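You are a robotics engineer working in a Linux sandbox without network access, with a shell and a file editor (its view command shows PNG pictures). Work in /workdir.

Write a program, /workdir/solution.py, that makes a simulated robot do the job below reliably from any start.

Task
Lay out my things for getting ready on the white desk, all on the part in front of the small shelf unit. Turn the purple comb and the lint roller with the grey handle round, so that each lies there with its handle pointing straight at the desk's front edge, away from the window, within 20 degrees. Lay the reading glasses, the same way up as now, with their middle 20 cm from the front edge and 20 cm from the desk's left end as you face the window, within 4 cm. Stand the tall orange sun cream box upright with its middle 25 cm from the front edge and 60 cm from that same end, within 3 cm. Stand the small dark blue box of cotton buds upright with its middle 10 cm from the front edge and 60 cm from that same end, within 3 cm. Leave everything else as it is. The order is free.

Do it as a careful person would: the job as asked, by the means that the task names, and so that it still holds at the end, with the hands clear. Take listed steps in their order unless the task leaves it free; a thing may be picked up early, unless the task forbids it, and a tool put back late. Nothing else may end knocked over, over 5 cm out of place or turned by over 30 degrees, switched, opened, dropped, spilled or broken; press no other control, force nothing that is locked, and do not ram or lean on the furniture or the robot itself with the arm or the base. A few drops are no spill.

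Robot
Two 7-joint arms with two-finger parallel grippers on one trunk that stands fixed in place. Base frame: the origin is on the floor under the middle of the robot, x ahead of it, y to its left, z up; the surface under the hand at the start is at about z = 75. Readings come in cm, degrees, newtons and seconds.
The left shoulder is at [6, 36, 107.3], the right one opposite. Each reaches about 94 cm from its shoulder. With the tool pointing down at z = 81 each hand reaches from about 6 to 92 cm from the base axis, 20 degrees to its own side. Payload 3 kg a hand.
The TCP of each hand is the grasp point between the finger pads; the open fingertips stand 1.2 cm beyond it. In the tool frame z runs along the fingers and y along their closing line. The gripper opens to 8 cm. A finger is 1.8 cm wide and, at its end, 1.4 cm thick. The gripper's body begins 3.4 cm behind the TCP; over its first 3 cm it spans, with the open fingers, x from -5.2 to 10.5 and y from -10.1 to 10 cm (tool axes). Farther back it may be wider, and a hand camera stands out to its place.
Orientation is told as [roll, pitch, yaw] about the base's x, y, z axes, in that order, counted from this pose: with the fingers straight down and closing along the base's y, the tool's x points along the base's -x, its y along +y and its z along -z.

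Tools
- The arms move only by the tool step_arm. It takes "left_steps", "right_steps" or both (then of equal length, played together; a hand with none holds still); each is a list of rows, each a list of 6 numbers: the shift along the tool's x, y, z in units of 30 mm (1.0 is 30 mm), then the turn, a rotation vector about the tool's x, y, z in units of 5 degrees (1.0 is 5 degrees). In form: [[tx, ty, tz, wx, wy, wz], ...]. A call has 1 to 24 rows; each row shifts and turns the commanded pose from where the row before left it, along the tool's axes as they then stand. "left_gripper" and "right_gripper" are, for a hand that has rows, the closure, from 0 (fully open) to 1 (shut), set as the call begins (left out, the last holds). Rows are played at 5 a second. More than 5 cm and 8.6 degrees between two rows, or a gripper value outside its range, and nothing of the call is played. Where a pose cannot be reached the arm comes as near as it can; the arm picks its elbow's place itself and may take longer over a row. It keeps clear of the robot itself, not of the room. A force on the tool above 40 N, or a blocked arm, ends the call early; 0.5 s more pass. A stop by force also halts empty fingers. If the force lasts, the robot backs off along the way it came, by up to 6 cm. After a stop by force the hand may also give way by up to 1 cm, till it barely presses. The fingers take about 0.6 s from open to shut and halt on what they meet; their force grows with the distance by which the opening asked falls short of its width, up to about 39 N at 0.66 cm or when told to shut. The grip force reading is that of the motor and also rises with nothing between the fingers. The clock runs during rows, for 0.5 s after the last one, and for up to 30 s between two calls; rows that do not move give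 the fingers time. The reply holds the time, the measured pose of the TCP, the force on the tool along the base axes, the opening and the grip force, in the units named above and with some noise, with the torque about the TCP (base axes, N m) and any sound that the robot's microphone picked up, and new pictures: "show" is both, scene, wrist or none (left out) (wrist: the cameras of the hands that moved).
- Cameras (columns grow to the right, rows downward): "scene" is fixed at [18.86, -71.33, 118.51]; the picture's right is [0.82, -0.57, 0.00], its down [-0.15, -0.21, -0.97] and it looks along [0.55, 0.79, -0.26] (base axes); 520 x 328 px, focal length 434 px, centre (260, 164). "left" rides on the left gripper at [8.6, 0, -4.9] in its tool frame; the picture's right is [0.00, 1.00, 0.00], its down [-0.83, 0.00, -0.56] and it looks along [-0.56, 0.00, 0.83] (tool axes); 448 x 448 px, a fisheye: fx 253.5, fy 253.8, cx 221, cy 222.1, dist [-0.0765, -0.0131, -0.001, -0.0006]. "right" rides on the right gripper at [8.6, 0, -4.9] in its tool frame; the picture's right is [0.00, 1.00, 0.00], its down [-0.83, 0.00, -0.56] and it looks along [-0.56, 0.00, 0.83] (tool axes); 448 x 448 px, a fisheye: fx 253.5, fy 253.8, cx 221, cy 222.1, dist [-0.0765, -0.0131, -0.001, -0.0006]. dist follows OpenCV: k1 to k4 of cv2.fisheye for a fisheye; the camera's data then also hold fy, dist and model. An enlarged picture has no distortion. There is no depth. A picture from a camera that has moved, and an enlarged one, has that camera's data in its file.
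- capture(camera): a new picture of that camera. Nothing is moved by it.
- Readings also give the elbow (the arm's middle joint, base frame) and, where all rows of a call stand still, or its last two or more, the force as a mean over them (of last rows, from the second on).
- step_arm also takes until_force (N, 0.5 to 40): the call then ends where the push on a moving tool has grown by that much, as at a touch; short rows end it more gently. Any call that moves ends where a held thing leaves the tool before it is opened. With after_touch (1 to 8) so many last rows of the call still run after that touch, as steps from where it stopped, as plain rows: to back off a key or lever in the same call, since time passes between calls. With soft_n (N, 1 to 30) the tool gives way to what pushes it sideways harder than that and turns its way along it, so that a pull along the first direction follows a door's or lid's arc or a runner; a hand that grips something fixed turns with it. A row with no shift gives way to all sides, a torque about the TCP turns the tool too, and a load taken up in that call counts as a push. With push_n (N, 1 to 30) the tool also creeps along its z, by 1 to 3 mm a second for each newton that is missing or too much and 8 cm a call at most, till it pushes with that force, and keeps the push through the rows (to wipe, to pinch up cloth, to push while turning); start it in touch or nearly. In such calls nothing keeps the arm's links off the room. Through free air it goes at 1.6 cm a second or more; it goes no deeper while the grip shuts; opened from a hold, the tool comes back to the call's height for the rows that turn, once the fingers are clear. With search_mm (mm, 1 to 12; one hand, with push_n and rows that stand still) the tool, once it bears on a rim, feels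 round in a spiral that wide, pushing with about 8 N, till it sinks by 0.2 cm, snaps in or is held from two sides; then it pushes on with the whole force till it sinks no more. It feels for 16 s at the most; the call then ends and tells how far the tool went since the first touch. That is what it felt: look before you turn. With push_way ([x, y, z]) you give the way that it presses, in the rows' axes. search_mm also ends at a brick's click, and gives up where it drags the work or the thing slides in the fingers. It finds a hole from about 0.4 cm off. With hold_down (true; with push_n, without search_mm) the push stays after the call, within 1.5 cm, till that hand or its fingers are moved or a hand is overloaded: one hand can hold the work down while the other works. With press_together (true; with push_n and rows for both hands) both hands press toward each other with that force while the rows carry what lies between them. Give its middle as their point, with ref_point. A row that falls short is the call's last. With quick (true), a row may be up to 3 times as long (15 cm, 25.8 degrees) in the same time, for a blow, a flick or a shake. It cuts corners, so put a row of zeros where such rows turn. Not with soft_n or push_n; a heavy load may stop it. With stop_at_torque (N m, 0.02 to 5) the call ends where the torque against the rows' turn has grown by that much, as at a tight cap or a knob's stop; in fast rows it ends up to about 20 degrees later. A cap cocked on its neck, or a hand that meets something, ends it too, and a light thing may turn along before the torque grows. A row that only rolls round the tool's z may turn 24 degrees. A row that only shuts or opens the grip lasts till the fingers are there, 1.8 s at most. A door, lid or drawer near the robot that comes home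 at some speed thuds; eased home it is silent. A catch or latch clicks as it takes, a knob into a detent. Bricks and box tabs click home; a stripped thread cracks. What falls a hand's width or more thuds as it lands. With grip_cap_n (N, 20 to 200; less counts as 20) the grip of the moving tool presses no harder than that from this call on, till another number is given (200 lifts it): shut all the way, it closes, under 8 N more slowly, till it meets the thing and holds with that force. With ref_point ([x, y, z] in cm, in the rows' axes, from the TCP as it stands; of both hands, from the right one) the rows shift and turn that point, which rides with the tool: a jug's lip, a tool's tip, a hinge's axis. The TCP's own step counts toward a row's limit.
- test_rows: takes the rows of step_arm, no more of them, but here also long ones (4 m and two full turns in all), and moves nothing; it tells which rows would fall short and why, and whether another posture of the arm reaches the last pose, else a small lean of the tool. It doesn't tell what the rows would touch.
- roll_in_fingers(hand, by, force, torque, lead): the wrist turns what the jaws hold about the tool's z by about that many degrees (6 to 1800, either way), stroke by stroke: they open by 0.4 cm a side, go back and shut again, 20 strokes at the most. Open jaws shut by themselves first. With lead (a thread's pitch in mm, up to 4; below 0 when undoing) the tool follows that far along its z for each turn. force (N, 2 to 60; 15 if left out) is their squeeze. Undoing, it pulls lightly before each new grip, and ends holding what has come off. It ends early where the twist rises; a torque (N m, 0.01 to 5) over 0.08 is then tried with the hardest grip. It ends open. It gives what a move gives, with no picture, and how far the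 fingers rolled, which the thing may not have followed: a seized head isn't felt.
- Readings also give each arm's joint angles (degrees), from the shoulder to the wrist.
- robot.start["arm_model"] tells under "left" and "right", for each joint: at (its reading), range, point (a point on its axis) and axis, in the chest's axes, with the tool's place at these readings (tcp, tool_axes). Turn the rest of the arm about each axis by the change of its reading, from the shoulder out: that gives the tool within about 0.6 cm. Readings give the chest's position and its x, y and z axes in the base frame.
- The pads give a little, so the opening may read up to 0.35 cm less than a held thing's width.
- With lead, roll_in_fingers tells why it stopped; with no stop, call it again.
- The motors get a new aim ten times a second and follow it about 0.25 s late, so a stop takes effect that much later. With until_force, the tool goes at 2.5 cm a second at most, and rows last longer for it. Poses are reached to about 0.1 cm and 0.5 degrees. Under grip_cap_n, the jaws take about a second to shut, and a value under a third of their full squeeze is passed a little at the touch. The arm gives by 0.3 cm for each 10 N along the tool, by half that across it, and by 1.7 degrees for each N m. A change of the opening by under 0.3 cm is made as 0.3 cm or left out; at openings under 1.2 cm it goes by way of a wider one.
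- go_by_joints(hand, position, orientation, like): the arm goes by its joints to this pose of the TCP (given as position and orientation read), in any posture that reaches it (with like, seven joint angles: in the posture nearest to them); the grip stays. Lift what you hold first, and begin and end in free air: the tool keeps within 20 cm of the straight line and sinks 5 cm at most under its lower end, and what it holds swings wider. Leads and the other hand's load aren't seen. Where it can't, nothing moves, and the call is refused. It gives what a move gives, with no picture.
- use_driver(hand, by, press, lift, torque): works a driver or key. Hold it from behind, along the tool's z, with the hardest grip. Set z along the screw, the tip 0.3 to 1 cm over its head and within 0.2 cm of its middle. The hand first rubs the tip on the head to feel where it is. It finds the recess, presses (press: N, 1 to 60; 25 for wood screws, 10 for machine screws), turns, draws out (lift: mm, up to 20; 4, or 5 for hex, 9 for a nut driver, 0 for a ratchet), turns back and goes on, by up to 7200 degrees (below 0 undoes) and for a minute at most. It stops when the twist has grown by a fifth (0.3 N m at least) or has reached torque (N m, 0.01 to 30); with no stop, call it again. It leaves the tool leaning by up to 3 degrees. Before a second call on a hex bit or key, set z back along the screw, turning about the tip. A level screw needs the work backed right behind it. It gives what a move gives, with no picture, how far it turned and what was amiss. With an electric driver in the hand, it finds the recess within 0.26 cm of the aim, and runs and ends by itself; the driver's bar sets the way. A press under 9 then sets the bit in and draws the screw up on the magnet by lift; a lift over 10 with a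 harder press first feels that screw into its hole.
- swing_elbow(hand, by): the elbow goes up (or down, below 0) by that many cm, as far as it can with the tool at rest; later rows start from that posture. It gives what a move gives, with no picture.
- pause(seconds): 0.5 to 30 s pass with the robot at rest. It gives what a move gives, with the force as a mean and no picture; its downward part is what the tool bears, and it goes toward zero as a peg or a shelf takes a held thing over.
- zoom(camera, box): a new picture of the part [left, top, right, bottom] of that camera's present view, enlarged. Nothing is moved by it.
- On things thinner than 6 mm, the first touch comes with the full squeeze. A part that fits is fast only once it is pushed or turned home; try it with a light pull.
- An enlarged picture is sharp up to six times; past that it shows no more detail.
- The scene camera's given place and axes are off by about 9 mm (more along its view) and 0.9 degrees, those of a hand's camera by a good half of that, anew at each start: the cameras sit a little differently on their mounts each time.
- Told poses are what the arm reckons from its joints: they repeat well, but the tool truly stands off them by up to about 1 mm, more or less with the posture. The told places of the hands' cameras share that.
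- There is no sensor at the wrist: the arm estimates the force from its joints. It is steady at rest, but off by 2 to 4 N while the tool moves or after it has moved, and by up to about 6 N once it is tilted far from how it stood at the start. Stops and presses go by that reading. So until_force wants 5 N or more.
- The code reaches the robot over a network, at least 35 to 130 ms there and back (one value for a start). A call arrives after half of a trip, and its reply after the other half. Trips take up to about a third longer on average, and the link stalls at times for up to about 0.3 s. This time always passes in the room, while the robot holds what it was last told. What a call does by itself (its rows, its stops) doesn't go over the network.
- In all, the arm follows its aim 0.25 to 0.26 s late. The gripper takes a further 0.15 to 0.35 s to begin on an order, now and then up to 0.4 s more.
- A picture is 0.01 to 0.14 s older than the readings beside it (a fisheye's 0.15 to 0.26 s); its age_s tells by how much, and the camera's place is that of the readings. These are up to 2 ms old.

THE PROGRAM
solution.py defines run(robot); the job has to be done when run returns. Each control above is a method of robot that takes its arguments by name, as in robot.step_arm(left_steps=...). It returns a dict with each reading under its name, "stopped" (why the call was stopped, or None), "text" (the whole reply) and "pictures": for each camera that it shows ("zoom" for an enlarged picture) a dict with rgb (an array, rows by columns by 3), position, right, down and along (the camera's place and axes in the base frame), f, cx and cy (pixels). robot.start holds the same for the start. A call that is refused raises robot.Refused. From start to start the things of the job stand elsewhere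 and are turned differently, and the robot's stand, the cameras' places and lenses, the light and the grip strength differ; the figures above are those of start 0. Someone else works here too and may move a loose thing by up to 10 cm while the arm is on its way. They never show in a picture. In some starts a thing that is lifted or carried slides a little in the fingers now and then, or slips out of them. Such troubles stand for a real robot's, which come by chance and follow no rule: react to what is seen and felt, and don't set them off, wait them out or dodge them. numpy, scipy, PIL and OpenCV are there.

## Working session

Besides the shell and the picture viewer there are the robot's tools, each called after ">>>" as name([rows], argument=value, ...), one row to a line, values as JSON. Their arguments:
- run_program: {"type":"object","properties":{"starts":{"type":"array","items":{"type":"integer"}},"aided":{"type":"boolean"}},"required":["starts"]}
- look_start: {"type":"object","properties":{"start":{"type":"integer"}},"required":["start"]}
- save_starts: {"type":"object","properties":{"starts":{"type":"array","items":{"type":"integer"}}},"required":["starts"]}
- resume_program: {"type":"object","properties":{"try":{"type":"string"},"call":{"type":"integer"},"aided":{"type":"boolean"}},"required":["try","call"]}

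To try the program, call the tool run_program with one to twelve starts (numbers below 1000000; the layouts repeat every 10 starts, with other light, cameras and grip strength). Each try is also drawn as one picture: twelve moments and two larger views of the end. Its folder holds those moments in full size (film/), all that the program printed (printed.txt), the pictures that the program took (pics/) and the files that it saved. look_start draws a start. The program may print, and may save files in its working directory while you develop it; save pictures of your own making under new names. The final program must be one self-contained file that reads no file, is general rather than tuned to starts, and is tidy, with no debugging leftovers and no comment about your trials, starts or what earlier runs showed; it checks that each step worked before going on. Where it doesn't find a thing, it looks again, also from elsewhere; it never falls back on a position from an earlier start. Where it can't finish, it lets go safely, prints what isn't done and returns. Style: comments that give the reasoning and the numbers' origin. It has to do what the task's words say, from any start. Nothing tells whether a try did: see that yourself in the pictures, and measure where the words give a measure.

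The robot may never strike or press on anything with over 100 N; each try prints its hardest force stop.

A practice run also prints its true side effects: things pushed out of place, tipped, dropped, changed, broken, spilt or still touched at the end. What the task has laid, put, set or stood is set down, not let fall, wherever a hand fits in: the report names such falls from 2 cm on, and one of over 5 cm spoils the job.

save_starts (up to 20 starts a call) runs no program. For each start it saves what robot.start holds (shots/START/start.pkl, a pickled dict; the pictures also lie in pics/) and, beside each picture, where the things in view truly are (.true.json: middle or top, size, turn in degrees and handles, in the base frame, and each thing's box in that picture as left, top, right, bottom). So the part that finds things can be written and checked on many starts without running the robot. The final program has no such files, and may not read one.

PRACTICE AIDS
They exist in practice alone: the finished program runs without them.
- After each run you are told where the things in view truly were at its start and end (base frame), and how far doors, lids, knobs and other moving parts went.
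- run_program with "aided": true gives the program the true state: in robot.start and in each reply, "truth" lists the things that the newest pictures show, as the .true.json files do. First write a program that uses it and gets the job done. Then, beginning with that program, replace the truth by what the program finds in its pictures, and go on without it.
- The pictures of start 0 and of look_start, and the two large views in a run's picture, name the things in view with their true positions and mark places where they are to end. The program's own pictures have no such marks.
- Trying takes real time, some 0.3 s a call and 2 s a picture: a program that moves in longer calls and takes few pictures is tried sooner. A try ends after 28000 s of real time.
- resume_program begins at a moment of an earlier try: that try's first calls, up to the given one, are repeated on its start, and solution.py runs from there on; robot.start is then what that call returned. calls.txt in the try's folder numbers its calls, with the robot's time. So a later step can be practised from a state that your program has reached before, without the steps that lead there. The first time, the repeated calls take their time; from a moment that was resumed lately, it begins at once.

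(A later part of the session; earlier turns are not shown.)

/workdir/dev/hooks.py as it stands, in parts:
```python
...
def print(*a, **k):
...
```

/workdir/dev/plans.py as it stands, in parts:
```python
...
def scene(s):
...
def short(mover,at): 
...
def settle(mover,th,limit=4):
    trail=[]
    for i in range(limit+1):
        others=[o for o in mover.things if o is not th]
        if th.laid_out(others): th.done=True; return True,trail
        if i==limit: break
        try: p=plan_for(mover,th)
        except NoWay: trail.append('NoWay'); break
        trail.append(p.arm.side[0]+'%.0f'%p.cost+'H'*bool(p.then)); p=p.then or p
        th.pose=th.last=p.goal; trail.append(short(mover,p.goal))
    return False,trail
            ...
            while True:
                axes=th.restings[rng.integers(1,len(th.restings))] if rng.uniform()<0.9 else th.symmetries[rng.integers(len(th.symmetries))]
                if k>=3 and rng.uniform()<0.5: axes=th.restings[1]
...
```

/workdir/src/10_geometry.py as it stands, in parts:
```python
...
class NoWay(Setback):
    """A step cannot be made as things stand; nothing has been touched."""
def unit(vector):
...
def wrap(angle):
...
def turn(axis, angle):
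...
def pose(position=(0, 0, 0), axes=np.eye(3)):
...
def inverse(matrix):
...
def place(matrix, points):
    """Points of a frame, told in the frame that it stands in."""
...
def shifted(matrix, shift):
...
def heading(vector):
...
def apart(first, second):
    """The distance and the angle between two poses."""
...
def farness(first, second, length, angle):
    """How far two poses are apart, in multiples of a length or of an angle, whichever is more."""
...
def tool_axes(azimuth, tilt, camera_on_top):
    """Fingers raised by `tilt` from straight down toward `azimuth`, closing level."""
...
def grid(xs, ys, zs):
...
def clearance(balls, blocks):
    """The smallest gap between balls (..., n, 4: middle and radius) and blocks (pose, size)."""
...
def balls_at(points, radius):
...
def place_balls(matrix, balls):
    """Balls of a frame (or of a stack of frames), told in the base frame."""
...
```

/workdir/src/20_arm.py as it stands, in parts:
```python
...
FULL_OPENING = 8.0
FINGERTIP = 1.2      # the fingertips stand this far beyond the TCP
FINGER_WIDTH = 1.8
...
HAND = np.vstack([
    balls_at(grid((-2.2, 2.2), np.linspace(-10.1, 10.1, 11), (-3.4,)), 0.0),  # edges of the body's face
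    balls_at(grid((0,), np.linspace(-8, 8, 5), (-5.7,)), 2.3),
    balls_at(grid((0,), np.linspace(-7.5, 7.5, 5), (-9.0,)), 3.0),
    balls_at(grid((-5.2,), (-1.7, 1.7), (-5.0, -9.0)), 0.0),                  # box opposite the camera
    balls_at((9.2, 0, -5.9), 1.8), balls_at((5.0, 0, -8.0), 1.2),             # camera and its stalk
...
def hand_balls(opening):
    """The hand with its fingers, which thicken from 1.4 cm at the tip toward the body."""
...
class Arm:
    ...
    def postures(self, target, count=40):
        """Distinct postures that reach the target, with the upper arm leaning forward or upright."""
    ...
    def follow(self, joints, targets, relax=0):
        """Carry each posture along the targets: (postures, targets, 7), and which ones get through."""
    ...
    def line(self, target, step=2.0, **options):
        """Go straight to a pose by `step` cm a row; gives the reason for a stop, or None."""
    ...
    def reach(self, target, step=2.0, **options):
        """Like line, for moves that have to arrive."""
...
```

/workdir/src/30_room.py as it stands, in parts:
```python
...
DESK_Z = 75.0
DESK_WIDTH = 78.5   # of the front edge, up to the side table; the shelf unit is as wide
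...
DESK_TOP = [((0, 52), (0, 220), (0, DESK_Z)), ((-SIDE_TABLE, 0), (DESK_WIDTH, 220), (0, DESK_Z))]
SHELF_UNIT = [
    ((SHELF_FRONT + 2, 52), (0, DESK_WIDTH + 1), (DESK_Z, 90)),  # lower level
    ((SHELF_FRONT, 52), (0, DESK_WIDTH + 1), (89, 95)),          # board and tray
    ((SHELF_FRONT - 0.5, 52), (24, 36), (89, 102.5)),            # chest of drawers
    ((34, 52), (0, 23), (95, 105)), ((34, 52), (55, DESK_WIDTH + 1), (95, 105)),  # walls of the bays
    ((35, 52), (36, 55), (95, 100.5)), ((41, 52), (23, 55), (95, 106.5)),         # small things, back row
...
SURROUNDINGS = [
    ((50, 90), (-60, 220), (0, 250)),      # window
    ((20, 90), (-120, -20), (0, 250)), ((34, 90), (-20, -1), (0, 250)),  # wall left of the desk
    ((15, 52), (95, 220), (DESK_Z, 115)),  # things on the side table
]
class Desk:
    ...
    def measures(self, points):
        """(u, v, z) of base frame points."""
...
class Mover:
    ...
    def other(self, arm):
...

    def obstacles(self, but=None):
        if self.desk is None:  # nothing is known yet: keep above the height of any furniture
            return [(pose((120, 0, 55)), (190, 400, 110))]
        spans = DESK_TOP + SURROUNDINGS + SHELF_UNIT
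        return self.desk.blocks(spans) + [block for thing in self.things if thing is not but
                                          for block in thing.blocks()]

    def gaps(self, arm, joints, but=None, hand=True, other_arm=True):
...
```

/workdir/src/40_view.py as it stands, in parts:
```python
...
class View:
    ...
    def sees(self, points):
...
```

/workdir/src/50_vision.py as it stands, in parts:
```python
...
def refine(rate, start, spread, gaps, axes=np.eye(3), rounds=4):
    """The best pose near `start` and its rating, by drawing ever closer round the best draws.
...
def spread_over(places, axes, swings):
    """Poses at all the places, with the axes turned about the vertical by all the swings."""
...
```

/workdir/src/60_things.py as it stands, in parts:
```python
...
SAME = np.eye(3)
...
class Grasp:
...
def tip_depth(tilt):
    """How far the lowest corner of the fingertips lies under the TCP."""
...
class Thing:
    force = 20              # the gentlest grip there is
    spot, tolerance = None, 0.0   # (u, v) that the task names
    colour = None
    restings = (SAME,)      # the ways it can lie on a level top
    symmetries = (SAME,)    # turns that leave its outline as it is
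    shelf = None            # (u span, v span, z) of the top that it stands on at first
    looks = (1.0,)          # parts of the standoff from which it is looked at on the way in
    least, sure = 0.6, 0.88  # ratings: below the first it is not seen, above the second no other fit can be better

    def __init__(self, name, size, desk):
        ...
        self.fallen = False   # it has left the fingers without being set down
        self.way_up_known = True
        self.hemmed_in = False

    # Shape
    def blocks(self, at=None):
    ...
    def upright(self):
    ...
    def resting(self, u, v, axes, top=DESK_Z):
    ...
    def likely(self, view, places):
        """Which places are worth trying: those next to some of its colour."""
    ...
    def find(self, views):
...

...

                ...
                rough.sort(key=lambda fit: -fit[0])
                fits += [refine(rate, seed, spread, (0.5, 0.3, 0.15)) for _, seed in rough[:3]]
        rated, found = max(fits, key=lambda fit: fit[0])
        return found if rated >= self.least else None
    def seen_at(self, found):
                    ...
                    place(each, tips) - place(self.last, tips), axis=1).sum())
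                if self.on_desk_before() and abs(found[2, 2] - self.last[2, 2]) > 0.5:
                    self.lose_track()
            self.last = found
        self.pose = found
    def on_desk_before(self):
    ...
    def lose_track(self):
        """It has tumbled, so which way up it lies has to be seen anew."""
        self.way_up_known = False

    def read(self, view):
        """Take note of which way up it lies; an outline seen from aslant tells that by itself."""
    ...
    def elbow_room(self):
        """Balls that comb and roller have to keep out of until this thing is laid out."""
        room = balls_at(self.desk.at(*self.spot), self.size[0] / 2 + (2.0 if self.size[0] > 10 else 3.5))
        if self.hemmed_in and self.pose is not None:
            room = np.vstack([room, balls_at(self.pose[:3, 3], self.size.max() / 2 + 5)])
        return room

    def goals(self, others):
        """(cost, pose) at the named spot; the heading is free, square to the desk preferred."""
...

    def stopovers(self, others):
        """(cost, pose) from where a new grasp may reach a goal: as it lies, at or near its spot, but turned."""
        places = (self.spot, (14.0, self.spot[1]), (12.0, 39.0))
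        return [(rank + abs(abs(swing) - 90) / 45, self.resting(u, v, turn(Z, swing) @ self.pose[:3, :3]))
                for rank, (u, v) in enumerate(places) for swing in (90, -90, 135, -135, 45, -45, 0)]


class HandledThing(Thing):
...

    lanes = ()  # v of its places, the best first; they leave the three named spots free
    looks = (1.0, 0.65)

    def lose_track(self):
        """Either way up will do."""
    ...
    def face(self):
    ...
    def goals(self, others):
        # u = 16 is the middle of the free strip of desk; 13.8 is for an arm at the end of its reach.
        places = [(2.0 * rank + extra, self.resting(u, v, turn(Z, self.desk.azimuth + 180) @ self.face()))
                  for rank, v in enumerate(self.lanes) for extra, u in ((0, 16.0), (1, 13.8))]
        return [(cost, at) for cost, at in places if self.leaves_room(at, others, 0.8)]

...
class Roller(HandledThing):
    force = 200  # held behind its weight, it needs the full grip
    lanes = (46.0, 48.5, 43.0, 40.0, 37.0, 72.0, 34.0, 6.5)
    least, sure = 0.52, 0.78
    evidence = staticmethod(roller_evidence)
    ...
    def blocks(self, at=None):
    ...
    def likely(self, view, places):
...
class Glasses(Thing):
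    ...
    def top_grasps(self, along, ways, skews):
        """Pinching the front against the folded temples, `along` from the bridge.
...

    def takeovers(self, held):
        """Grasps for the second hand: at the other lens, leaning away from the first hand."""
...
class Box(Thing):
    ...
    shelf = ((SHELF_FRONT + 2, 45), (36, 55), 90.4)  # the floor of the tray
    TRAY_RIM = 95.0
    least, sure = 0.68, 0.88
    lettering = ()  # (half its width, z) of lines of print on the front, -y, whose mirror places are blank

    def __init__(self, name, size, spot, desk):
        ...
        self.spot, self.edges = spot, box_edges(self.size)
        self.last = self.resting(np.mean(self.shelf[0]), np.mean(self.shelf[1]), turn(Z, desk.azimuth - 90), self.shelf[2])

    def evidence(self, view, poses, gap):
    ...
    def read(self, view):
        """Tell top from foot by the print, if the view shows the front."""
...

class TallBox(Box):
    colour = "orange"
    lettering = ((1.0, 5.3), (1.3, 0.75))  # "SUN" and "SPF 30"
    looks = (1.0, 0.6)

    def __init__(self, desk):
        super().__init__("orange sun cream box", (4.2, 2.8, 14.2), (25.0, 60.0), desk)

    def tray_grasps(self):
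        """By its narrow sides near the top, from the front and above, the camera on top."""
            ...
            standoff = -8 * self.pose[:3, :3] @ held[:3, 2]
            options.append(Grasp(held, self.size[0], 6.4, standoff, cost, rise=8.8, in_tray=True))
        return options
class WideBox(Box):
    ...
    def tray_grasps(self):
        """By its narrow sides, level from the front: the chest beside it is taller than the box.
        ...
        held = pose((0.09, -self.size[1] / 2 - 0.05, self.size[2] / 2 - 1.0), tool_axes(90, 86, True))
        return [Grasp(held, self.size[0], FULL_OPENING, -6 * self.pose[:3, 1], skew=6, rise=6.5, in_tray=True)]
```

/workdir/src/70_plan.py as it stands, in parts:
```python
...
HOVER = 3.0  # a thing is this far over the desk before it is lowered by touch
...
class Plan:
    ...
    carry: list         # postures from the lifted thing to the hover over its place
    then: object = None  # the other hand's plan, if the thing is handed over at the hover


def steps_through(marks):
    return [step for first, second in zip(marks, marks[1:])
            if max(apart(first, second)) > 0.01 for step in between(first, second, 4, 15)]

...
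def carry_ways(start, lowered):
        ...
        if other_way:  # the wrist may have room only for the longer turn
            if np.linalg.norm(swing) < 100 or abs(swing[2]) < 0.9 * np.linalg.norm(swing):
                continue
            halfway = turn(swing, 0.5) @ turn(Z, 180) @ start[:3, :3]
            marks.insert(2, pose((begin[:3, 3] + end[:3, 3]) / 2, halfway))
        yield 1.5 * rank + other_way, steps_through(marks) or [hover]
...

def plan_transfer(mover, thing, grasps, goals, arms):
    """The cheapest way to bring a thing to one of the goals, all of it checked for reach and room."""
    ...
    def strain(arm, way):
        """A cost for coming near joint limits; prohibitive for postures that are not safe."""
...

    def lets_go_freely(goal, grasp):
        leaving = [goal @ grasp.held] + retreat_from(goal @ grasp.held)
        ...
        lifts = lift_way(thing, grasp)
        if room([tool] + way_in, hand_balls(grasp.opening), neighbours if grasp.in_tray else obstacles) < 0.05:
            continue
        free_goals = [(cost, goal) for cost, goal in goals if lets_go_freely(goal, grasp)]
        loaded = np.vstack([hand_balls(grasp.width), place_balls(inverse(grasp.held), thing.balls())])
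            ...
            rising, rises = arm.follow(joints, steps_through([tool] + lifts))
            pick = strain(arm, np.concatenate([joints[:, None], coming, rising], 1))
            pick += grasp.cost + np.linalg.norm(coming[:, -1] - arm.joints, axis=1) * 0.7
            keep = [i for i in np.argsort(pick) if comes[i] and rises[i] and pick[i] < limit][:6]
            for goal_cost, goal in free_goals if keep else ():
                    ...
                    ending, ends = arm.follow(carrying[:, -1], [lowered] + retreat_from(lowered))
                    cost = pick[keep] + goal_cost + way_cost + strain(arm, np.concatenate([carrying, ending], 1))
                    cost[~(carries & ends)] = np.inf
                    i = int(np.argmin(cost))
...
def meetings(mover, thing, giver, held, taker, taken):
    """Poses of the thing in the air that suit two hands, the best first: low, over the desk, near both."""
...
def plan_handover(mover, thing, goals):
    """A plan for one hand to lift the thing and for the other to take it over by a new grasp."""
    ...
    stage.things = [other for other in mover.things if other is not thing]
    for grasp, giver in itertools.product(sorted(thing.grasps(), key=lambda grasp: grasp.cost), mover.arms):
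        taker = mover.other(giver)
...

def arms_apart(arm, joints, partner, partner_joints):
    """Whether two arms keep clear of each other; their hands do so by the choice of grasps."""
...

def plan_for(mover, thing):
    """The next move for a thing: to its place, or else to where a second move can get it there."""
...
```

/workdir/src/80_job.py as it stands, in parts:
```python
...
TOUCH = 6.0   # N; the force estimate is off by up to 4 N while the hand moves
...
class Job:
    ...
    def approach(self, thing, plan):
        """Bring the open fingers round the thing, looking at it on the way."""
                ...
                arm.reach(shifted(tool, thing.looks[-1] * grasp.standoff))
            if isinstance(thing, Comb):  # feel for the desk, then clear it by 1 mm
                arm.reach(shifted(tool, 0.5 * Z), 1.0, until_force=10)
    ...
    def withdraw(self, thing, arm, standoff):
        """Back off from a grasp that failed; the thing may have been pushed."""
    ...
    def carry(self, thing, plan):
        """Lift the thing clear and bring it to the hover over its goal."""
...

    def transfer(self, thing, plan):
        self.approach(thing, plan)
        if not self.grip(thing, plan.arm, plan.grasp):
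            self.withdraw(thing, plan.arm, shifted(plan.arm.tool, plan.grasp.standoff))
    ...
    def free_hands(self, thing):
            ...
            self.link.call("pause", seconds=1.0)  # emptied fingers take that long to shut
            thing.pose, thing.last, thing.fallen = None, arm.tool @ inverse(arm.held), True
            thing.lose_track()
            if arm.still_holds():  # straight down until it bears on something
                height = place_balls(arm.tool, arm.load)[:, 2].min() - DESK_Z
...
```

View /workdir/view/a.png

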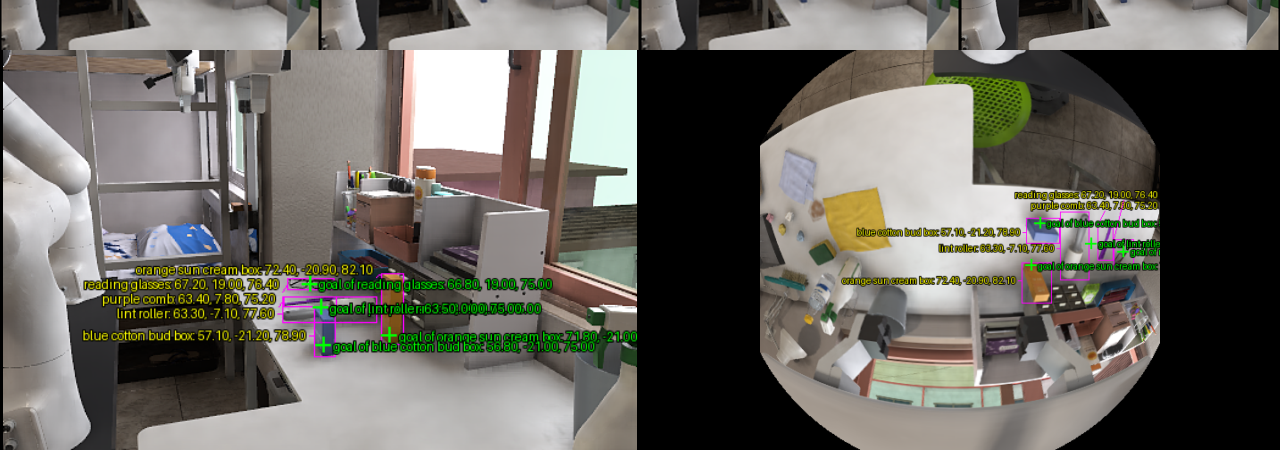

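```bash
cd /workdir && cp -r src /tmp/src_017 && python3 - <<'E'
import re
p='src/60_things.py'; s=open(p).read()
def rep(a,b,count=1):
    global s
    assert s.count(a)>=1,a
    s=s.replace(a,b,count)
rep('''        self.way_up_known = True
        self.hemmed_in = False
''','''        self.way_up_known = True
        self.failed_grasps = []
''')
rep('''    looks = (1.0,)          # parts of the standoff from which it is looked at on the way in
''','''    looks = (1.0,)          # parts of the standoff from which it is looked at on the way in
    may_lean = False        # whether its outline is clear enough to tell that it has fallen aslant on something
''')
rep('''                fits += [refine(rate, seed, spread, (0.5, 0.3, 0.15)) for _, seed in rough[:3]]
''','''                for _, seed in rough[:3]:
                    fits.append(refine(rate, seed, spread, (0.5, 0.3, 0.15)))
                    if self.fallen and self.may_lean:  # more freedom always fits a little better, hence the 0.05
                        rated, found = refine(rate, seed, (1, 1, 1, 8, 8, 6), (0.6, 0.4, 0.25, 0.15))
                        fits.append((rated - 0.05, found))
''')
rep('''                if self.on_desk_before() and abs(found[2, 2] - self.last[2, 2]) > 0.5:
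                    self.lose_track()
''','''                # From under a hand's width nothing lands the other way up without being seen to have toppled.
                if abs(found[2, 2] - self.last[2, 2]) > 0.5 or self.last[2, 3] - found[2, 3] > 10:
                    self.lose_track()
''')
rep('''        """It has tumbled, so which way up it lies has to be seen anew."""
        self.way_up_known = False
''','''        """It has tumbled, so which way up it lies has to be seen anew."""
        self.fallen, self.way_up_known = True, False
''')
rep('''        room = balls_at(self.desk.at(*self.spot), self.size[0] / 2 + (2.0 if self.size[0] > 10 else 3.5))
        if self.hemmed_in and self.pose is not None:
            room = np.vstack([room, balls_at(self.pose[:3, 3], self.size.max() / 2 + 5)])
        return room
''','''        return balls_at(self.desk.at(*self.spot), self.size[0] / 2 + (2.0 if self.size[0] > 10 else 3.5))
''')
rep('''    def stopovers(self, others):
        """(cost, pose) from where a new grasp may reach a goal: as it lies, at or near its spot, but turned."""
        places = (self.spot, (14.0, self.spot[1]), (12.0, 39.0))
        return [(rank + abs(abs(swing) - 90) / 45, self.resting(u, v, turn(Z, swing) @ self.pose[:3, :3]))
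                for rank, (u, v) in enumerate(places) for swing in (90, -90, 135, -135, 45, -45, 0)]
''','''    def attitudes(self):
        """How it is to rest at a stopover: on the side that it lies on now."""
        ways = [axes @ like for axes in self.restings for like in self.symmetries]
        return [max(ways, key=lambda axes: axes[2] @ self.pose[2, :3])]

    def stopovers(self):
        """(cost, pose) in the open, from where a new grasp may reach a goal."""
        return [(abs(v - 46) / 8, self.resting(13.0, v, turn(Z, self.desk.azimuth + swing) @ axes))
                for v in (46, 54, 38, 62, 28, 18) for swing in range(0, 360, 45) for axes in self.attitudes()]

    def presses(self):
        """Shut fingertips just over its top, in the middle or near a rim, from above or from the front."""
        at, size = self.blocks()[0]
        level = np.abs(at[2, :3]) < 0.7
        spots = np.unique(grid(*[(-1, 0, 1)] * 3) * level * np.floor(size / 2 - 1.1).clip(0), axis=0)
        top = place(self.pose, self.hull)[:, 2].max()
        options = []
        for spot, tilt, swing, flipped in itertools.product(spots, (0, 20, 38), (0, 35, -35, 70, -70), (0, 1)):
            axes = tool_axes(self.desk.azimuth + swing, tilt, flipped)
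            point = (*place(at, spot)[:2], top + 0.6 + tip_depth(tilt))
            tool = pose(point - FINGERTIP * axes[:, 2] * (1, 1, 0), axes)
            cost = np.linalg.norm(spot) + tilt / 12 + abs(swing) / 35
            options.append(Grasp(inverse(self.pose) @ tool, 0.0, 0.0, 3 * Z - 8 * axes[:, 2], cost))
        return options
''')
rep('''    lanes = ()  # v of its places, the best first; they leave the three named spots free
''','''    lanes = ()  # v of its places, the best first; they leave the three named spots free
    middle_u = 16.0  # of the free strip of desk
''')
rep('''        # u = 16 is the middle of the free strip of desk; 13.8 is for an arm at the end of its reach.
        places = [(2.0 * rank + extra, self.resting(u, v, turn(Z, self.desk.azimuth + 180) @ self.face()))
                  for rank, v in enumerate(self.lanes) for extra, u in ((0, 16.0), (1, 13.8))]
''','''        axes = turn(Z, self.desk.azimuth + 180) @ self.face()
        places = [(3.0 * rank + nearer, self.resting(self.middle_u - nearer, v, axes))
                  for rank, v in enumerate(self.lanes) for nearer in (0, 2.5)]  # for an arm at the end of its reach
''')
rep('''    def stopovers(self, others):
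        """Half way round, in the middle of the desk."""
        swing = wrap(self.desk.azimuth + 180 - heading(self.pose[:3, 0])) / 2
        return [(abs(v - 40) / 10, self.resting(15.0, v, turn(Z, swing) @ self.pose[:3, :3]))
                for v in (40, 28, 52, 16, 64)]

''','')
rep('''    lanes = (46.0, 48.5, 43.0, 40.0, 37.0, 72.0, 34.0, 6.5)
''','''    # At the right end it is not under the way of the boxes, and the side table keeps it from rolling off.
    lanes, middle_u = (71.5, 71.0, 46.0, 48.5, 43.0, 40.0, 37.0, 34.0, 6.5), 17.3
''')
rep('''    def stopovers(self, others):
        return [(abs(v - 20) / 10, self.resting(12.0, v, turn(Z, self.desk.azimuth + swing)))
                for v in (20, 38, 56, 68) for swing in range(0, 360, 45)]
''','''    def attitudes(self):
        return [SAME]
''')
rep('''    TRAY_RIM = 95.0
''','''    TRAY_RIM = 95.0
    clear_height = TRAY_RIM + 1.9  # for its foot, to come out of the tray
    may_lean = True
''')
rep('''        self.last = self.resting(np.mean(self.shelf[0]), np.mean(self.shelf[1]), turn(Z, desk.azimuth - 90), self.shelf[2])
''','''        us, vs, floor = self.shelf  # it starts upright, its print toward the front
        self.last = self.resting(np.mean(us), np.mean(vs), turn(Z, desk.azimuth - 90), floor)

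    def seeds(self, view):
        """Fallen, it may also be perched on what else is in the tray, or lean over the rim."""
        yield from super().seeds(view)
        places = self.desk.at(*grid(np.arange(29, 42, 1.3), np.arange(37, 54, 1.3), np.arange(95, 103, 1.5)).T)
        places = places[view.sees(places) & self.likely(view, places)]
        if self.fallen and len(places):
            swings = self.desk.azimuth - 90 + np.array([-20, 0, 20])
            yield np.vstack([spread_over(places, turn(X, lean), swings) for lean in range(-30, 91, 15)])
''')
a=s.index('    def stopovers(self, others):\n        if abs(self.pose[2, 2]) < 0.9:'); b=s.index('class TallBox')
s=s[:a]+'''    def attitudes(self):
        return [turn(X, 90), turn(X, -90)] if self.pose[2, 2] < -0.9 else super().attitudes()

    def rise(self):
        return 0.0 if self.on_desk() else self.clear_height - place(self.pose, self.hull)[:, 2].min()

    def grasps(self):
        """Across any level side, at either end or in the middle, from above or aslant."""
        if self.upright() and not self.on_desk():
            return self.tray_grasps()
        options = []
        slants = [(tilt, 0) for tilt in (0, 25, 38, 45, 52, 65, 90, 115, 128, 135, 142, 155, 180)] + [(90, 1), (90, -1)]
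        for way, (tilt, end), flipped in itertools.product((0, 90, 180, 270), slants, (0, 1)):
            axes = tool_axes(way, tilt, flipped)
            fingers = self.pose[:3, :3] @ axes
            if abs(fingers[2, 1]) > 0.3 or fingers[2, 2] > -0.5 or (tilt % 180 == 0 and way >= 180):
                continue
            # 2.6 cm in from the nearest corner keeps the hand's body, 3.4 cm behind the TCP, off the box.
            corner = (end * Z - np.sign(axes[:, 2].round(3))) * self.size / 2
            point = np.clip(corner + 2.6 * axes[:, 2], 1.1 - self.size / 2, self.size / 2 - 1.1)
            lowest = place(self.pose, point)[2] - tip_depth(np.degrees(np.arccos(min(1, -fingers[2, 2]))))
            point += max(0.0, DESK_Z + 0.2 - lowest) * self.pose[2, :3]
            held, width = pose(point, axes), np.abs(axes[:, 1]) @ self.size
            if clearance(place_balls(held, HAND), [(pose(), self.size)]) > 0.4:
                options.append(Grasp(held, width, min(FULL_OPENING, width + 2.6), 7 * Z - 6 * fingers[:, 2],
                                     width / 4 + abs(point[2]) / 4, rise=self.rise()))
        return options


'''+s[b:]
rep('''    looks = (1.0, 0.6)

    def __init__(self, desk):
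        super().__init__("orange''','''    clear_height = 99.2  # over the blue box, should that still be there
    looks = (1.0, 0.6)

    def __init__(self, desk):
        super().__init__("orange''')
rep('cost, rise=8.8, in_tray=True','cost, rise=self.rise(), in_tray=True')
rep('''        return [Grasp(held, self.size[0], FULL_OPENING, -6 * self.pose[:3, 1], skew=6, rise=6.5, in_tray=True)]''',
'''        standoff = -6 * self.pose[:3, 1]
        return [Grasp(held, self.size[0], FULL_OPENING, standoff, skew=6, rise=self.rise(), in_tray=True)]''')
open(p,'w').write(s)

p='src/70_plan.py'; s=open(p).read()
rep('''    then: object = None  # the other hand's plan, if the thing is handed over at the hover
''','''    then: object = None  # the other hand's plan, if the thing is handed over at the hover

    @property
    def drags(self):
        return self.grasp.width == 0
''')
rep('''            if np.linalg.norm(swing) < 100 or abs(swing[2]) < 0.9 * np.linalg.norm(swing):
                continue
            halfway = turn(swing, 0.5) @ turn(Z, 180) @ start[:3, :3]
''','''            if np.linalg.norm(swing) < 100:
                continue
            halfway = turn(swing, 0.5) @ turn(unit(swing), 180) @ start[:3, :3]
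''')
a=s.index('def plan_transfer('); b=s.index('    def lets_go_freely')
s=s[:a]+'''def strain(mover, thing, arm, ways):
    """For each way, a cost for coming near joint limits; prohibitive if a posture is not safe."""
    spare = arm.spare(ways).min(1)
    gaps = mover.gaps(arm, ways[:, ::2].reshape(-1, 7), thing, hand=False, other_arm=False)
    safe = (spare > 4) & (gaps.reshape(len(ways), -1).min(1) > 1.0)
    return np.where(safe, np.maximum(0, 18 - spare) ** 2 / 25, np.inf)


def plan_transfer(mover, thing, grasps, goals, arms):
    """The cheapest way to bring a thing to one of the goals, all of it checked for reach and room."""
    obstacles, neighbours = mover.obstacles(thing), mover.neighbours(thing)

    def room(tools, balls, blocks=obstacles):
        return clearance(place_balls(np.array(tools), balls), blocks).min()

'''+s[b:]
rep('''        if room([tool] + way_in, hand_balls(grasp.opening), neighbours if grasp.in_tray else obstacles) < 0.05:
            continue
''','''        if room([tool] + way_in + lifts, hand_balls(grasp.opening), neighbours if grasp.in_tray else obstacles) < 0.05:
            continue
''')
rep('''            pick = strain(arm, np.concatenate([joints[:, None], coming, rising], 1))
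            pick += grasp.cost + np.linalg.norm(coming[:, -1] - arm.joints, axis=1) * 0.7
''','''            pick = strain(mover, thing, arm, np.concatenate([joints[:, None], coming, rising], 1))
            pick += grasp.cost + np.linalg.norm(coming[:, -1] - arm.joints, axis=1) * 0.7
            pick += 5 * sum(side == arm.side and farness(held, grasp.held, 1, 5) < 1
                            for side, held in thing.failed_grasps)
''')
rep('''                    cost = pick[keep] + goal_cost + way_cost + strain(arm, np.concatenate([carrying, ending], 1))
''','''                    cost = strain(mover, thing, arm, np.concatenate([carrying, ending], 1))
                    cost += pick[keep] + goal_cost + way_cost
''')
a=s.index('def plan_for(')
s=s[:a]+'''def plan_drag(mover, thing):
    """A plan to press on a thing that no grasp gets at, and to draw it over the desk into the open."""
    hindrances = mover.neighbours(thing) + mover.desk.blocks(SHELF_UNIT[:1])
    balls, obstacles = place_balls(thing.pose, thing.balls()), mover.obstacles(thing)
    ways = []
    for swing, length in itertools.product(range(0, 360, 30), (6, 10, 14, 18)):
        shift = length * turn(Z, swing) @ mover.desk.inward
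        gaps = clearance(balls + np.linspace(0, 1, 7)[:, None, None] * (*shift, 0), hindrances)
        u, v, _ = mover.desk.measures(balls[:, :3] + shift).T
        on_desk = u.min() > 2 and 2 < v.min() and v.max() < DESK_WIDTH
        if on_desk and gaps.min() > min(0.5, gaps[0] - 0.1) and gaps[-1] > gaps[0] + 2:
            ways.append((length / 4 - min(gaps[-1], 11), shift))  # 11: room for half the hand's width
    presses = sorted(thing.presses(), key=lambda press: press.cost)
    for (_, shift), press in itertools.product(sorted(ways, key=lambda way: way[0])[:6], presses):
        tool = press.tool(thing.pose)
        end = shifted(tool, shift)
        way = steps_through([shifted(tool, press.standoff), tool, end, shifted(end, press.standoff)])
        if clearance(place_balls(np.array(way) - pose((0, 0, 0.6), 0 * SAME), hand_balls(0)), obstacles).min() < 0.1:
            continue
        for arm in sorted(mover.arms, key=lambda arm: np.linalg.norm(arm.shoulder - tool[:3, 3])):
            joints = arm.postures(shifted(tool, press.standoff))
            if len(joints):
                passed, through = arm.follow(joints, way)
                cost = np.where(through, strain(mover, thing, arm, passed), np.inf)
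                if cost.min() < np.inf:
                    return Plan(cost.min(), arm, press, shifted(thing.pose, shift), joints[np.argmin(cost)], None, [])
    return None


def plan_move(mover, thing, goals):
    if isinstance(thing, Glasses) and not thing.upright():
        # No grasp that a flat frame offers could stand it up: a finger would be underneath.
        return plan_handover(mover, thing, goals)
    return plan_transfer(mover, thing, thing.grasps(), goals, mover.arms)


def plan_for(mover, thing):
    """The next move for a thing: to its place, or to where a second move gets it there, or into the open."""
    others = [other for other in mover.things if other is not thing]
    plan = plan_move(mover, thing, thing.goals(others))
    if plan:
        return plan
    stopovers, trial, stage = thing.stopovers(), copy.copy(thing), copy.copy(mover)
    stage.things = others
    for _ in range(10):
        plan = plan_move(mover, thing, stopovers)
        if plan is None:
            break
        trial.pose = (plan.then or plan).goal
        if plan_move(stage, trial, trial.goals(others)):
            return plan
        stopovers = [(cost, at) for cost, at in stopovers if at is not trial.pose]
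    plan = plan_drag(mover, thing) if thing.on_desk() else None
    if plan is None:
        raise NoWay("there is no way to take it and put it down")
    return plan


'''
open(p,'w').write(s)

p='src/30_room.py'; s=open(p).read()
rep('''    def obstacles(self, but=None):
''','''    def neighbours(self, but):
        return [block for thing in self.things if thing is not but for block in thing.blocks()]

    def obstacles(self, but=None):
''')
rep('''        spans = DESK_TOP + SURROUNDINGS + SHELF_UNIT
        return self.desk.blocks(spans) + [block for thing in self.things if thing is not but
                                          for block in thing.blocks()]
''','''        return self.desk.blocks(DESK_TOP + SURROUNDINGS + SHELF_UNIT) + self.neighbours(but)
''')
open(p,'w').write(s)
E
sed -i "s/'H'\*bool(p.then))/'H'*bool(p.then)+'D'*p.drags)/" dev/plans.py
(timeout 550 python3 dev/plans.py blue 5 6 30 37 66 > /tmp/b.txt 2>&1 & timeout 550 python3 dev/plans.py orange 5 6 30 37 66 > /tmp/o.txt 2>&1; wait); cat /tmp/b.txt /tmp/o.txt | cut -c1-150
```

```text
Traceback (most recent call last):
  File "/workdir/dev/plans.py", line 50, in <module>
    th.pose=th.last=at; th.done=False; t0=time.time(); ok,tr=settle(mover,th); dt=time.time()-t0
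                                                             ~~~~~~^^^^^^^^^^
  File "/workdir/dev/plans.py", line 28, in settle
    trail.append(p.arm.side[0]+'%.0f'%p.cost+'H'*bool(p.then)+'D'*p.drags); p=p.then or p
                                                              ~~~^~~~~~~~
TypeError: can't multiply sequence by non-int of type 'numpy.bool'
Traceback (most recent call last):
  File "/workdir/dev/plans.py", line 38, in <module>
    ok,tr=settle(mover,th)
          ~~~~~~^^^^^^^^^^
  File "/workdir/dev/plans.py", line 28, in settle
    trail.append(p.arm.side[0]+'%.0f'%p.cost+'H'*bool(p.then)+'D'*p.drags); p=p.then or p
                                                              ~~~^~~~~~~~
TypeError: can't multiply sequence by non-int of type 'numpy.bool'
```

```bash
cd /workdir && sed -i "s/'D'\*p.drags/'D'*bool(p.drags)/" dev/plans.py
(timeout 550 python3 dev/plans.py blue 5 6 30 37 66 > /tmp/b.txt 2>&1 & timeout 550 python3 dev/plans.py orange 5 6 30 37 66 > /tmp/o.txt 2>&1; wait); cat /tmp/b.txt /tmp/o.txt | cut -c1-150
```

```text
2 False (19,60 z- 179) r0D (16,55 z- 179) r0D (13,49 z- 179) NoWay 3.2s
8 False (13,59 z- -107) r0D (16,54 z- -107) r0D (11,51 z- -107) NoWay 3.6s
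8 True (22,61 y+ 66) r0D (17,52 y+ 66) r3 (13,46 y+ -45) r4 (10,60 z+ 0) 1.2s
ok 0.96 moves 1.44 time 0.5 max 3.6
0 True (27,53 x- 63) r0D (22,50 x- 63) r4 (13,38 x- -180) l6 (25,60 z+ 0) 2.6s
1 False (19,60 z- 134) l0D (19,46 z- 134) NoWay 1.0s
1 True (26,39 y+ 69) l0D (21,48 y+ 69) l5 (13,38 y+ 180) l19 (25,60 z+ 90) 3.7s
2 True (20,53 y+ 14) r0D (15,44 y+ 14) r2 (13,46 y+ 45) l6 (25,60 z+ 90) 4.9s
3 False (28,59 y- -105) r0D (23,56 y- -105) NoWay 0.4s
4 False (18,60 y- -104) r0D (21,55 y- -104) NoWay 1.3s
4 False (26,54 y- 83) r0D (23,49 y- 83) NoWay 0.3s
5 True (27,40 y- 62) r0D (22,48 y- 62) r5 (13,46 y- -135) r13 (25,60 z+ -115) 1.5s
5 False (22,61 y+ 66) r0D (22,55 y+ 66) NoWay 0.2s
6 True (20,61 y+ -14) r0D (20,51 y+ -14) r3 (13,46 y+ 135) r4 (25,60 z+ 115) 1.6s
7 False (26,57 y- 78) r0D (23,52 y- 78) NoWay 0.2s
8 False (30,54 x+ 78) r0D (24,54 x+ 78) NoWay 0.2s
8 False (21,47 z- 140) NoWay 0.4s
ok 0.84 moves 1.52 time 1.1 max 4.9
```

```bash
cd /workdir && python3 - <<'E'
p='src/60_things.py'; s=open(p).read()
def rep(a,b,count=1):
    global s
    assert s.count(a)>=1,a
    s=s.replace(a,b,count)
a=s.index("            # 2.6 cm in from the nearest corner"); b=s.index("            held, width = pose(point, axes)")
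s=s[:a]+'''            # 2.6 cm in from the nearest corner keeps the hand's body, 3.4 cm behind the TCP, off the box.
            # The fingertips stop 2 mm short of the far faces, since it may rest on either.
            inward, half = np.sign(axes[:, 2].round(3)), self.size / 2
            tips = FINGERTIP * np.abs(axes[:, 2]) + FINGER_WIDTH / 2 * np.abs(axes[:, 0])
            point = inward * np.minimum(np.maximum(2.6 * np.abs(axes[:, 2]), 1.1) - half, half - 0.2 - tips)
            point[2] += end * (half[2] - 1.2)
'''+s[b:]
open(p,'w').write(s)
p='src/70_plan.py'; s=open(p).read()
a=s.index("    hindrances = mover.neighbours(thing)"); b=s.index("    presses = sorted(")
s=s[:a]+'''    hindrances, obstacles = mover.neighbours(thing) + mover.desk.blocks(SHELF_UNIT), mover.obstacles(thing)
    balls = place_balls(thing.pose, thing.balls())
    hands = np.array([place_balls(grasp.tool(thing.pose), hand_balls(grasp.opening)) for grasp in thing.grasps()])
    if not len(hands):
        return None

    def openness(shift):
        """The share of its grasps that would have room."""
        return np.clip(clearance(hands + (*shift, 0), hindrances) / 2, 0, 1).mean()

    ways = []
    for swing, length in itertools.product(range(0, 360, 30), (6, 10, 14, 18)):
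        shift = length * turn(Z, swing) @ mover.desk.inward
        gaps = clearance(balls + np.linspace(0, 1, 10)[:, None, None] * (*shift, 0), hindrances)
        u, v, _ = mover.desk.measures(balls[:, :3] + shift).T
        gain = openness(shift) - openness(0 * shift)
        if min(u.min(), v.min(), DESK_WIDTH - v.max()) > 2 and gaps.min() > min(1, gaps[0] - 0.1) and gain > 0.1:
            ways.append((length / 40 - gain, shift))
'''+s[b:]
open(p,'w').write(s)
E
(timeout 550 python3 dev/plans.py blue 6 6 33 37 66 > /tmp/b.txt 2>&1 & timeout 550 python3 dev/plans.py orange 6 6 33 37 66 > /tmp/o.txt 2>&1; wait); cat /tmp/b.txt /tmp/o.txt | cut -c1-150
```

```text
5 True (28,54 y- 83) r0D (19,49 y- 83) r3 (13,46 y- 90) r4 (10,60 z+ -45) 1.3s
ok 1.00 moves 1.47 time 0.5 max 1.8
1 False (20,60 z- 134) l0D (15,63 z- 134) NoWay 15.4s
1 True (22,53 y+ -31) l0D (19,48 y+ -31) l2 (13,46 y+ 45) l5 (25,60 z+ 90) 1.1s
3 True (20,60 y- -104) r0D (17,55 y- -104) l4 (13,46 y- 45) l4 (25,60 z+ -90) 1.7s
3 True (28,54 y- 83) r0D (18,54 y- 83) r2 (13,46 y- 135) r4 (25,60 z+ -65) 2.1s
3 False (14,59 z- -107) NoWay 11.4s
4 True (21,61 y+ -14) r0D (21,47 y+ -14) r2 (13,46 y+ 45) l5 (25,60 z+ 90) 1.2s
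4 True (22,57 x+ 55) r0D (22,39 x+ 55) r3 (13,46 x+ -180) r4 (25,60 z+ -180) 4.0s
5 True (28,57 y- 78) r0D (18,57 y- 78) r4 (13,46 y- 135) r4 (25,60 z+ -65) 1.1s
5 False (23,47 z- 140) r0D (13,47 z- 140) NoWay 19.4s
7 True (23,57 x+ -52) r0D (23,51 x+ -52) l3 (13,46 x+ -135) r9 (25,60 z+ 160) 3.0s
8 True (26,41 y- -56) r0D (21,50 y- -56) l2 (13,46 y- -135) r12 (25,60 z+ -115) 3.1s
8 True (28,38 x- 60) l0D (22,38 x- 60) r3 (13,46 x- -180) l6 (25,60 z+ 0) 6.1s
9 True (24,56 y- -50) r0D (21,51 y- -50) r2 (13,46 y- 45) l6 (25,60 z+ -110) 1.3s
9 True (25,54 y+ -34) r0D (22,49 y+ -34) l4 (13,38 y+ -180) r6 (25,60 z+ 90) 5.0s
ok 0.95 moves 1.77 time 2.0 max 19.4
```

```bash
cd /workdir && cat > /tmp/t.py <<'E'
import sys; sys.argv=['x']
src=open('/workdir/dev/plans.py').read().split("if __name__")[0]; exec(src)
for s in (1,3,5):
    mover=scene(s)
    for th in mover.things[:4]: settle(mover,th)
    th=mover.things[4]; others=mover.things[:4]
    out=[]
    for axes in (turn(X,90),turn(Y,90)):
      for sw in range(0,360,45):
        th.pose=th.resting(13,46,turn(Z,mover.desk.azimuth+sw)@axes)
        t0=time.time();p=plan_move(mover,th,th.goals(others))
        out.append(short(mover,th.pose)[7:-1]+':'+('-' if p is None else p.arm.side[0]+'%.0f'%p.cost))
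    print(s,*out,sep=' | ')
E
python3 /tmp/t.py
```

```text
1 | y+ -90:- | y+ -45:- | y+ 0:- | y+ 45:l5 | y+ 90:l6 | y+ 135:l11 | y+ 180:l8 | y+ -135:- | x- 0:- | x- 45:l4 | x- 90:l6 | x- 135:l12 | x- -180:l7 | x- -135:- | x- -90:- | x- -45:-
3 | y+ -90:- | y+ -45:- | y+ 0:- | y+ 45:l5 | y+ 90:r4 | y+ 135:r4 | y+ -180:l6 | y+ -135:- | x- 0:- | x- 45:l5 | x- 90:r4 | x- 135:r5 | x- -180:l6 | x- -135:- | x- -90:- | x- -45:-
5 | y+ -90:- | y+ -45:- | y+ 0:- | y+ 45:- | y+ 90:r5 | y+ 135:r4 | y+ -180:r6 | y+ -135:- | x- 0:- | x- 45:r14 | x- 90:r4 | x- 135:r5 | x- -180:r6 | x- -135:- | x- -90:- | x- -45:-
```

```bash
cd /workdir && python3 - <<'E'
p='src/70_plan.py'; s=open(p).read()
a=s.index("    for _ in range(10):\n        plan = plan_move"); b=s.index("    plan = plan_drag(")
s=s[:a]+'''    while plan := plan_move(mover, thing, stopovers):
        trial.pose = (plan.then or plan).goal
        if plan_move(stage, trial, trial.goals(others)):
            return plan
        # What fails is mostly the wrist's turn, so the same heading is not tried at another place.
        stopovers = [(cost, at) for cost, at in stopovers if apart(at, trial.pose)[1] > 1]
'''+s[b:]
s=s.replace('''def plan_move(mover, thing, goals):
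''','''def plan_move(mover, thing, goals):
    if not goals:
        return None
''')
open(p,'w').write(s)

p='src/80_job.py'; s=open(p).read()
def rep(a,b,count=1):
    global s
    assert s.count(a)>=1,a
    s=s.replace(a,b,count)
rep('''            if isinstance(thing, Comb):  # feel''','''            if isinstance(thing, Comb) and not plan.drags:  # feel''')
rep('''    def transfer(self, thing, plan):
        self.approach(thing, plan)
''','''    def drag(self, thing, plan):
        """Feel for the thing's top, and draw it along under a light push."""
        arm, shift = plan.arm, plan.goal[:3, 3] - thing.pose[:3, 3]
        touched = arm.line(shifted(arm.tool, -2.5 * Z), 0.1, until_force=TOUCH)
        if touched:
            arm.line(shifted(arm.tool, shift), 0.6, push_n=TOUCH, push_way=(-arm.tool[2, :3]).tolist())
            thing.pose = thing.last = plan.goal
        arm.line(shifted(arm.tool, Z), 0.5)
        self.withdraw(thing, arm, shifted(arm.tool, plan.grasp.standoff))
        arm.fingers(FULL_OPENING)
        thing.pose = None

    def transfer(self, thing, plan):
        self.approach(thing, plan)
        if plan.drags:
            return self.drag(thing, plan)
''')
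rep('''            thing.pose, thing.last, thing.fallen = None, arm.tool @ inverse(arm.held), True
            thing.lose_track()
''','''            thing.pose, thing.last, thing.fallen = None, arm.tool @ inverse(arm.held), True
''')
open(p,'w').write(s)
E
(timeout 550 python3 dev/plans.py glasses 3 6 32 12 40 > /tmp/b.txt 2>&1 & timeout 550 python3 dev/plans.py orange 6 6 33 37 66 > /tmp/o.txt 2>&1; wait); cat /tmp/b.txt /tmp/o.txt | grep -v True | cut -c1-150
```

```text
1 False (22,23 y+ 98) l2D (13,18 y+ 98) NoWay 136.9s
1 False (25,27 z- 94) l3D (13,20 z- 94) NoWay 121.2s
1 False (21,21 z- 161) l0D (15,21 z- 161) NoWay 139.1s
1 False (20,60 z- 134) l0D (15,63 z- 134) NoWay 10.6s
3 False (14,59 z- -107) NoWay 8.0s
5 False (23,47 z- 140) r0D (13,47 z- 140) NoWay 12.4s
ok 0.95 moves 1.77 time 1.7 max 12.4
```

```bash
cd /workdir && python3 - <<'E'
p='src/70_plan.py'; s=open(p).read()
def rep(a,b,count=1):
    global s
    assert s.count(a)>=1,a
    s=s.replace(a,b,count)
rep('''        if plan_move(stage, trial, trial.goals(others)):
''','''        tips_it = trial.pose[2, :3] @ thing.pose[2, :3] < 0.5  # which is a gain in any case
        if tips_it or plan_move(stage, trial, trial.goals(others)):
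''')
a=s.index("    for grasp, giver in itertools.product(sorted(thing.grasps()"); b=s.index("def arms_apart")
s=s[:a]+'''    for taken, taker in itertools.product(thing.takeovers(), mover.arms):
        giver = mover.other(taker)
        grasps = [grasp for grasp in sorted(thing.grasps(), key=lambda grasp: grasp.cost)
                  if grasp.held[0, 3] * taken.held[0, 3] < 0 and workable(mover, thing, giver, thing.pose, grasp)]
        reached = [goal for goal in goals if grasps and workable(mover, thing, taker, goal[1], taken)]
        for grasp in grasps[:3] if reached else ():
            for meeting in meetings(mover, thing, giver, grasp.held, taker, taken.held):
                if not workable(mover, thing, taker, meeting, taken):
                    continue
                first = plan_transfer(mover, thing, [grasp], [(0, shifted(meeting, -HOVER * Z))], [giver])
                if first is None:
                    continue
                trial.pose = meeting
                taken.standoff = -9 * meeting[:3, :3] @ taken.held[:3, 2]
                first.then = plan_transfer(stage, trial, [taken], reached, [taker])
                if first.then and arms_apart(giver, first.carry[-1], taker, [first.then.ready, first.then.grip]):
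                    return first
    return None


def workable(mover, thing, arm, at, grasp):
    """A quick test, before any planning: whether the arm can hold the thing so at that pose."""
    tool = grasp.tool(at)
    if clearance(place_balls(tool, hand_balls(grasp.opening)), mover.obstacles(thing)) < 0.05:
        return False
    return bool((arm.spare(arm.postures(tool, 16)) > 6).any())


'''+s[b:]
open(p,'w').write(s)
p='src/60_things.py'; s=open(p).read()
a=s.index("    def takeovers(self, held):"); b=s.index("    def attitudes(self):\n        return [SAME]")
s=s[:a]+'''    def takeovers(self):
        """Grasps for a second hand: at one lens, leaning away from the hand at the other."""
        options = self.top_grasps(-1.8, (0,), (0,)) + self.top_grasps(1.8, (180,), (0,))
        return sorted((grasp for grasp in options if abs(grasp.held[0, 2]) > 0.3), key=lambda grasp: grasp.cost)

'''+s[b:]
rep('''        return [(abs(v - 46) / 8, self.resting(13.0, v, turn(Z, self.desk.azimuth + swing) @ axes))
                for v in (46, 54, 38, 62, 28, 18) for swing in range(0, 360, 45) for axes in self.attitudes()]
''','''        places = ((13, 46), (13, 54), (13, 38), (8.5, 59), (13, 28), (13, 18))
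        return [(rank, self.resting(u, v, turn(Z, self.desk.azimuth + swing) @ axes))
                for rank, (u, v) in enumerate(places) for swing in range(0, 360, 45) for axes in self.attitudes()]
''')
open(p,'w').write(s)
E
(timeout 550 python3 dev/plans.py glasses 3 6 32 12 40 > /tmp/b.txt 2>&1 & timeout 550 python3 dev/plans.py orange 6 6 33 37 66 > /tmp/o.txt 2>&1; wait); cat /tmp/b.txt; cat /tmp/o.txt | grep -v True | cut -c1-150
```

```text
1 True (21,21 z- 161) l0D (15,21 z- 161) l2H (8,59 z+ 0) l1 (20,20 z+ 0) 41.8s
ok 1.00 moves 1.40 time 4.9 max 49.4
ok 1.00 moves 1.88 time 1.1 max 5.5
```

```bash
cd /workdir && sed -i "s/axes=th.restings\[rng.integers(1,len(th.restings))\] if/axes=th.restings[rng.integers(min(1,len(th.restings)-1),len(th.restings))] if/" dev/plans.py
(for t in roller comb glasses blue orange; do timeout 250 python3 dev/plans.py $t 0 | cut -d' ' -f3- | tr '\n' '|' ; echo; done > /tmp/b.txt 2>&1 & (timeout 250 python3 dev/plans.py roller 8 4 28 32 60; timeout 250 python3 dev/plans.py comb 8 3 29 19 43) > /tmp/o.txt 2>&1; wait); cat /tmp/b.txt; cat /tmp/o.txt | cut -c1-150
```

```text
r2 (17,72 z+ -180) 0.2s|l2 (17,72 z+ -180) 0.1s|r1 (17,72 z+ -180) 0.2s|r2 (17,72 z+ -180) 0.1s|r1 (17,72 z+ -180) 0.2s|r2 (17,72 z+ -180) 0.1s|r1 (17,72 z+ -180) 0.2s|r2 (17,72 z+ -180) 0.1s|r2 (17,72 z+ -180) 0.2s|r1 (17,72 z+ -180) 0.2s|
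l1 (16,31 z+ -180) 0.1s|l2 (16,31 z+ -180) 0.1s|l1 (16,31 z+ -180) 0.1s|l1 (16,31 z+ -180) 0.1s|r1 (16,31 z+ -180) 0.2s|r1 (16,31 z+ -180) 0.2s|r1 (16,31 z+ -180) 0.2s|r1 (16,31 z+ -180) 0.2s|r2 (16,31 z+ -180) 0.1s|r1 (16,31 z+ -180) 0.1s|
l8 (20,20 z+ -45) 0.2s|l6 (20,20 z+ 0) 0.9s|l8 (20,20 z+ -45) 0.3s|l7 (20,20 z+ -25) 0.2s|l7 (20,20 z+ -45) 0.2s|l11 (20,20 z+ -45) 0.3s|l11 (20,20 z+ -45) 0.3s|l7 (20,20 z+ -25) 0.2s|l7 (20,20 z+ -25) 0.2s|l7 (20,20 z+ -25) 0.2s|
l2 (10,60 z+ -90) 0.1s|l2 (10,60 z+ -90) 0.1s|l2 (10,60 z+ -90) 0.1s|l2 (10,60 z+ -90) 0.1s|l2 (10,60 z+ -90) 0.1s|l3 (10,60 z+ -90) 0.1s|l3 (10,60 z+ -90) 0.1s|l2 (10,60 z+ -90) 0.1s|l2 (10,60 z+ -90) 0.1s|l2 (10,60 z+ -90) 0.1s|
l3 (25,60 z+ -90) 0.2s|l2 (25,60 z+ -90) 0.1s|r3 (25,60 z+ -90) 0.1s|l2 (25,60 z+ -90) 0.1s|l2 (25,60 z+ -90) 0.1s|r2 (25,60 z+ -90) 0.1s|r2 (25,60 z+ -90) 0.1s|l2 (25,60 z+ -90) 0.1s|r2 (25,60 z+ -90) 0.1s|r2 (25,60 z+ -90) 0.1s|
Traceback (most recent call last):
  File "/workdir/dev/plans.py", line 50, in <module>
    th.pose=th.last=at; th.done=False; t0=time.time(); ok,tr=settle(mover,th); dt=time.time()-t0
                                                             ~~~~~~^^^^^^^^^^
  File "/workdir/dev/plans.py", line 26, in settle
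    try: p=plan_for(mover,th)
           ~~~~~~~~^^^^^^^^^^
  File "<string>", line 1637, in plan_for
  File "<string>", line 1596, in plan_drag
  File "<string>", line 1107, in presses
TypeError: unsupported operand type(s) for /: 'tuple' and 'int'
ok 1.00 moves 1.15 time 0.2 max 0.9
```

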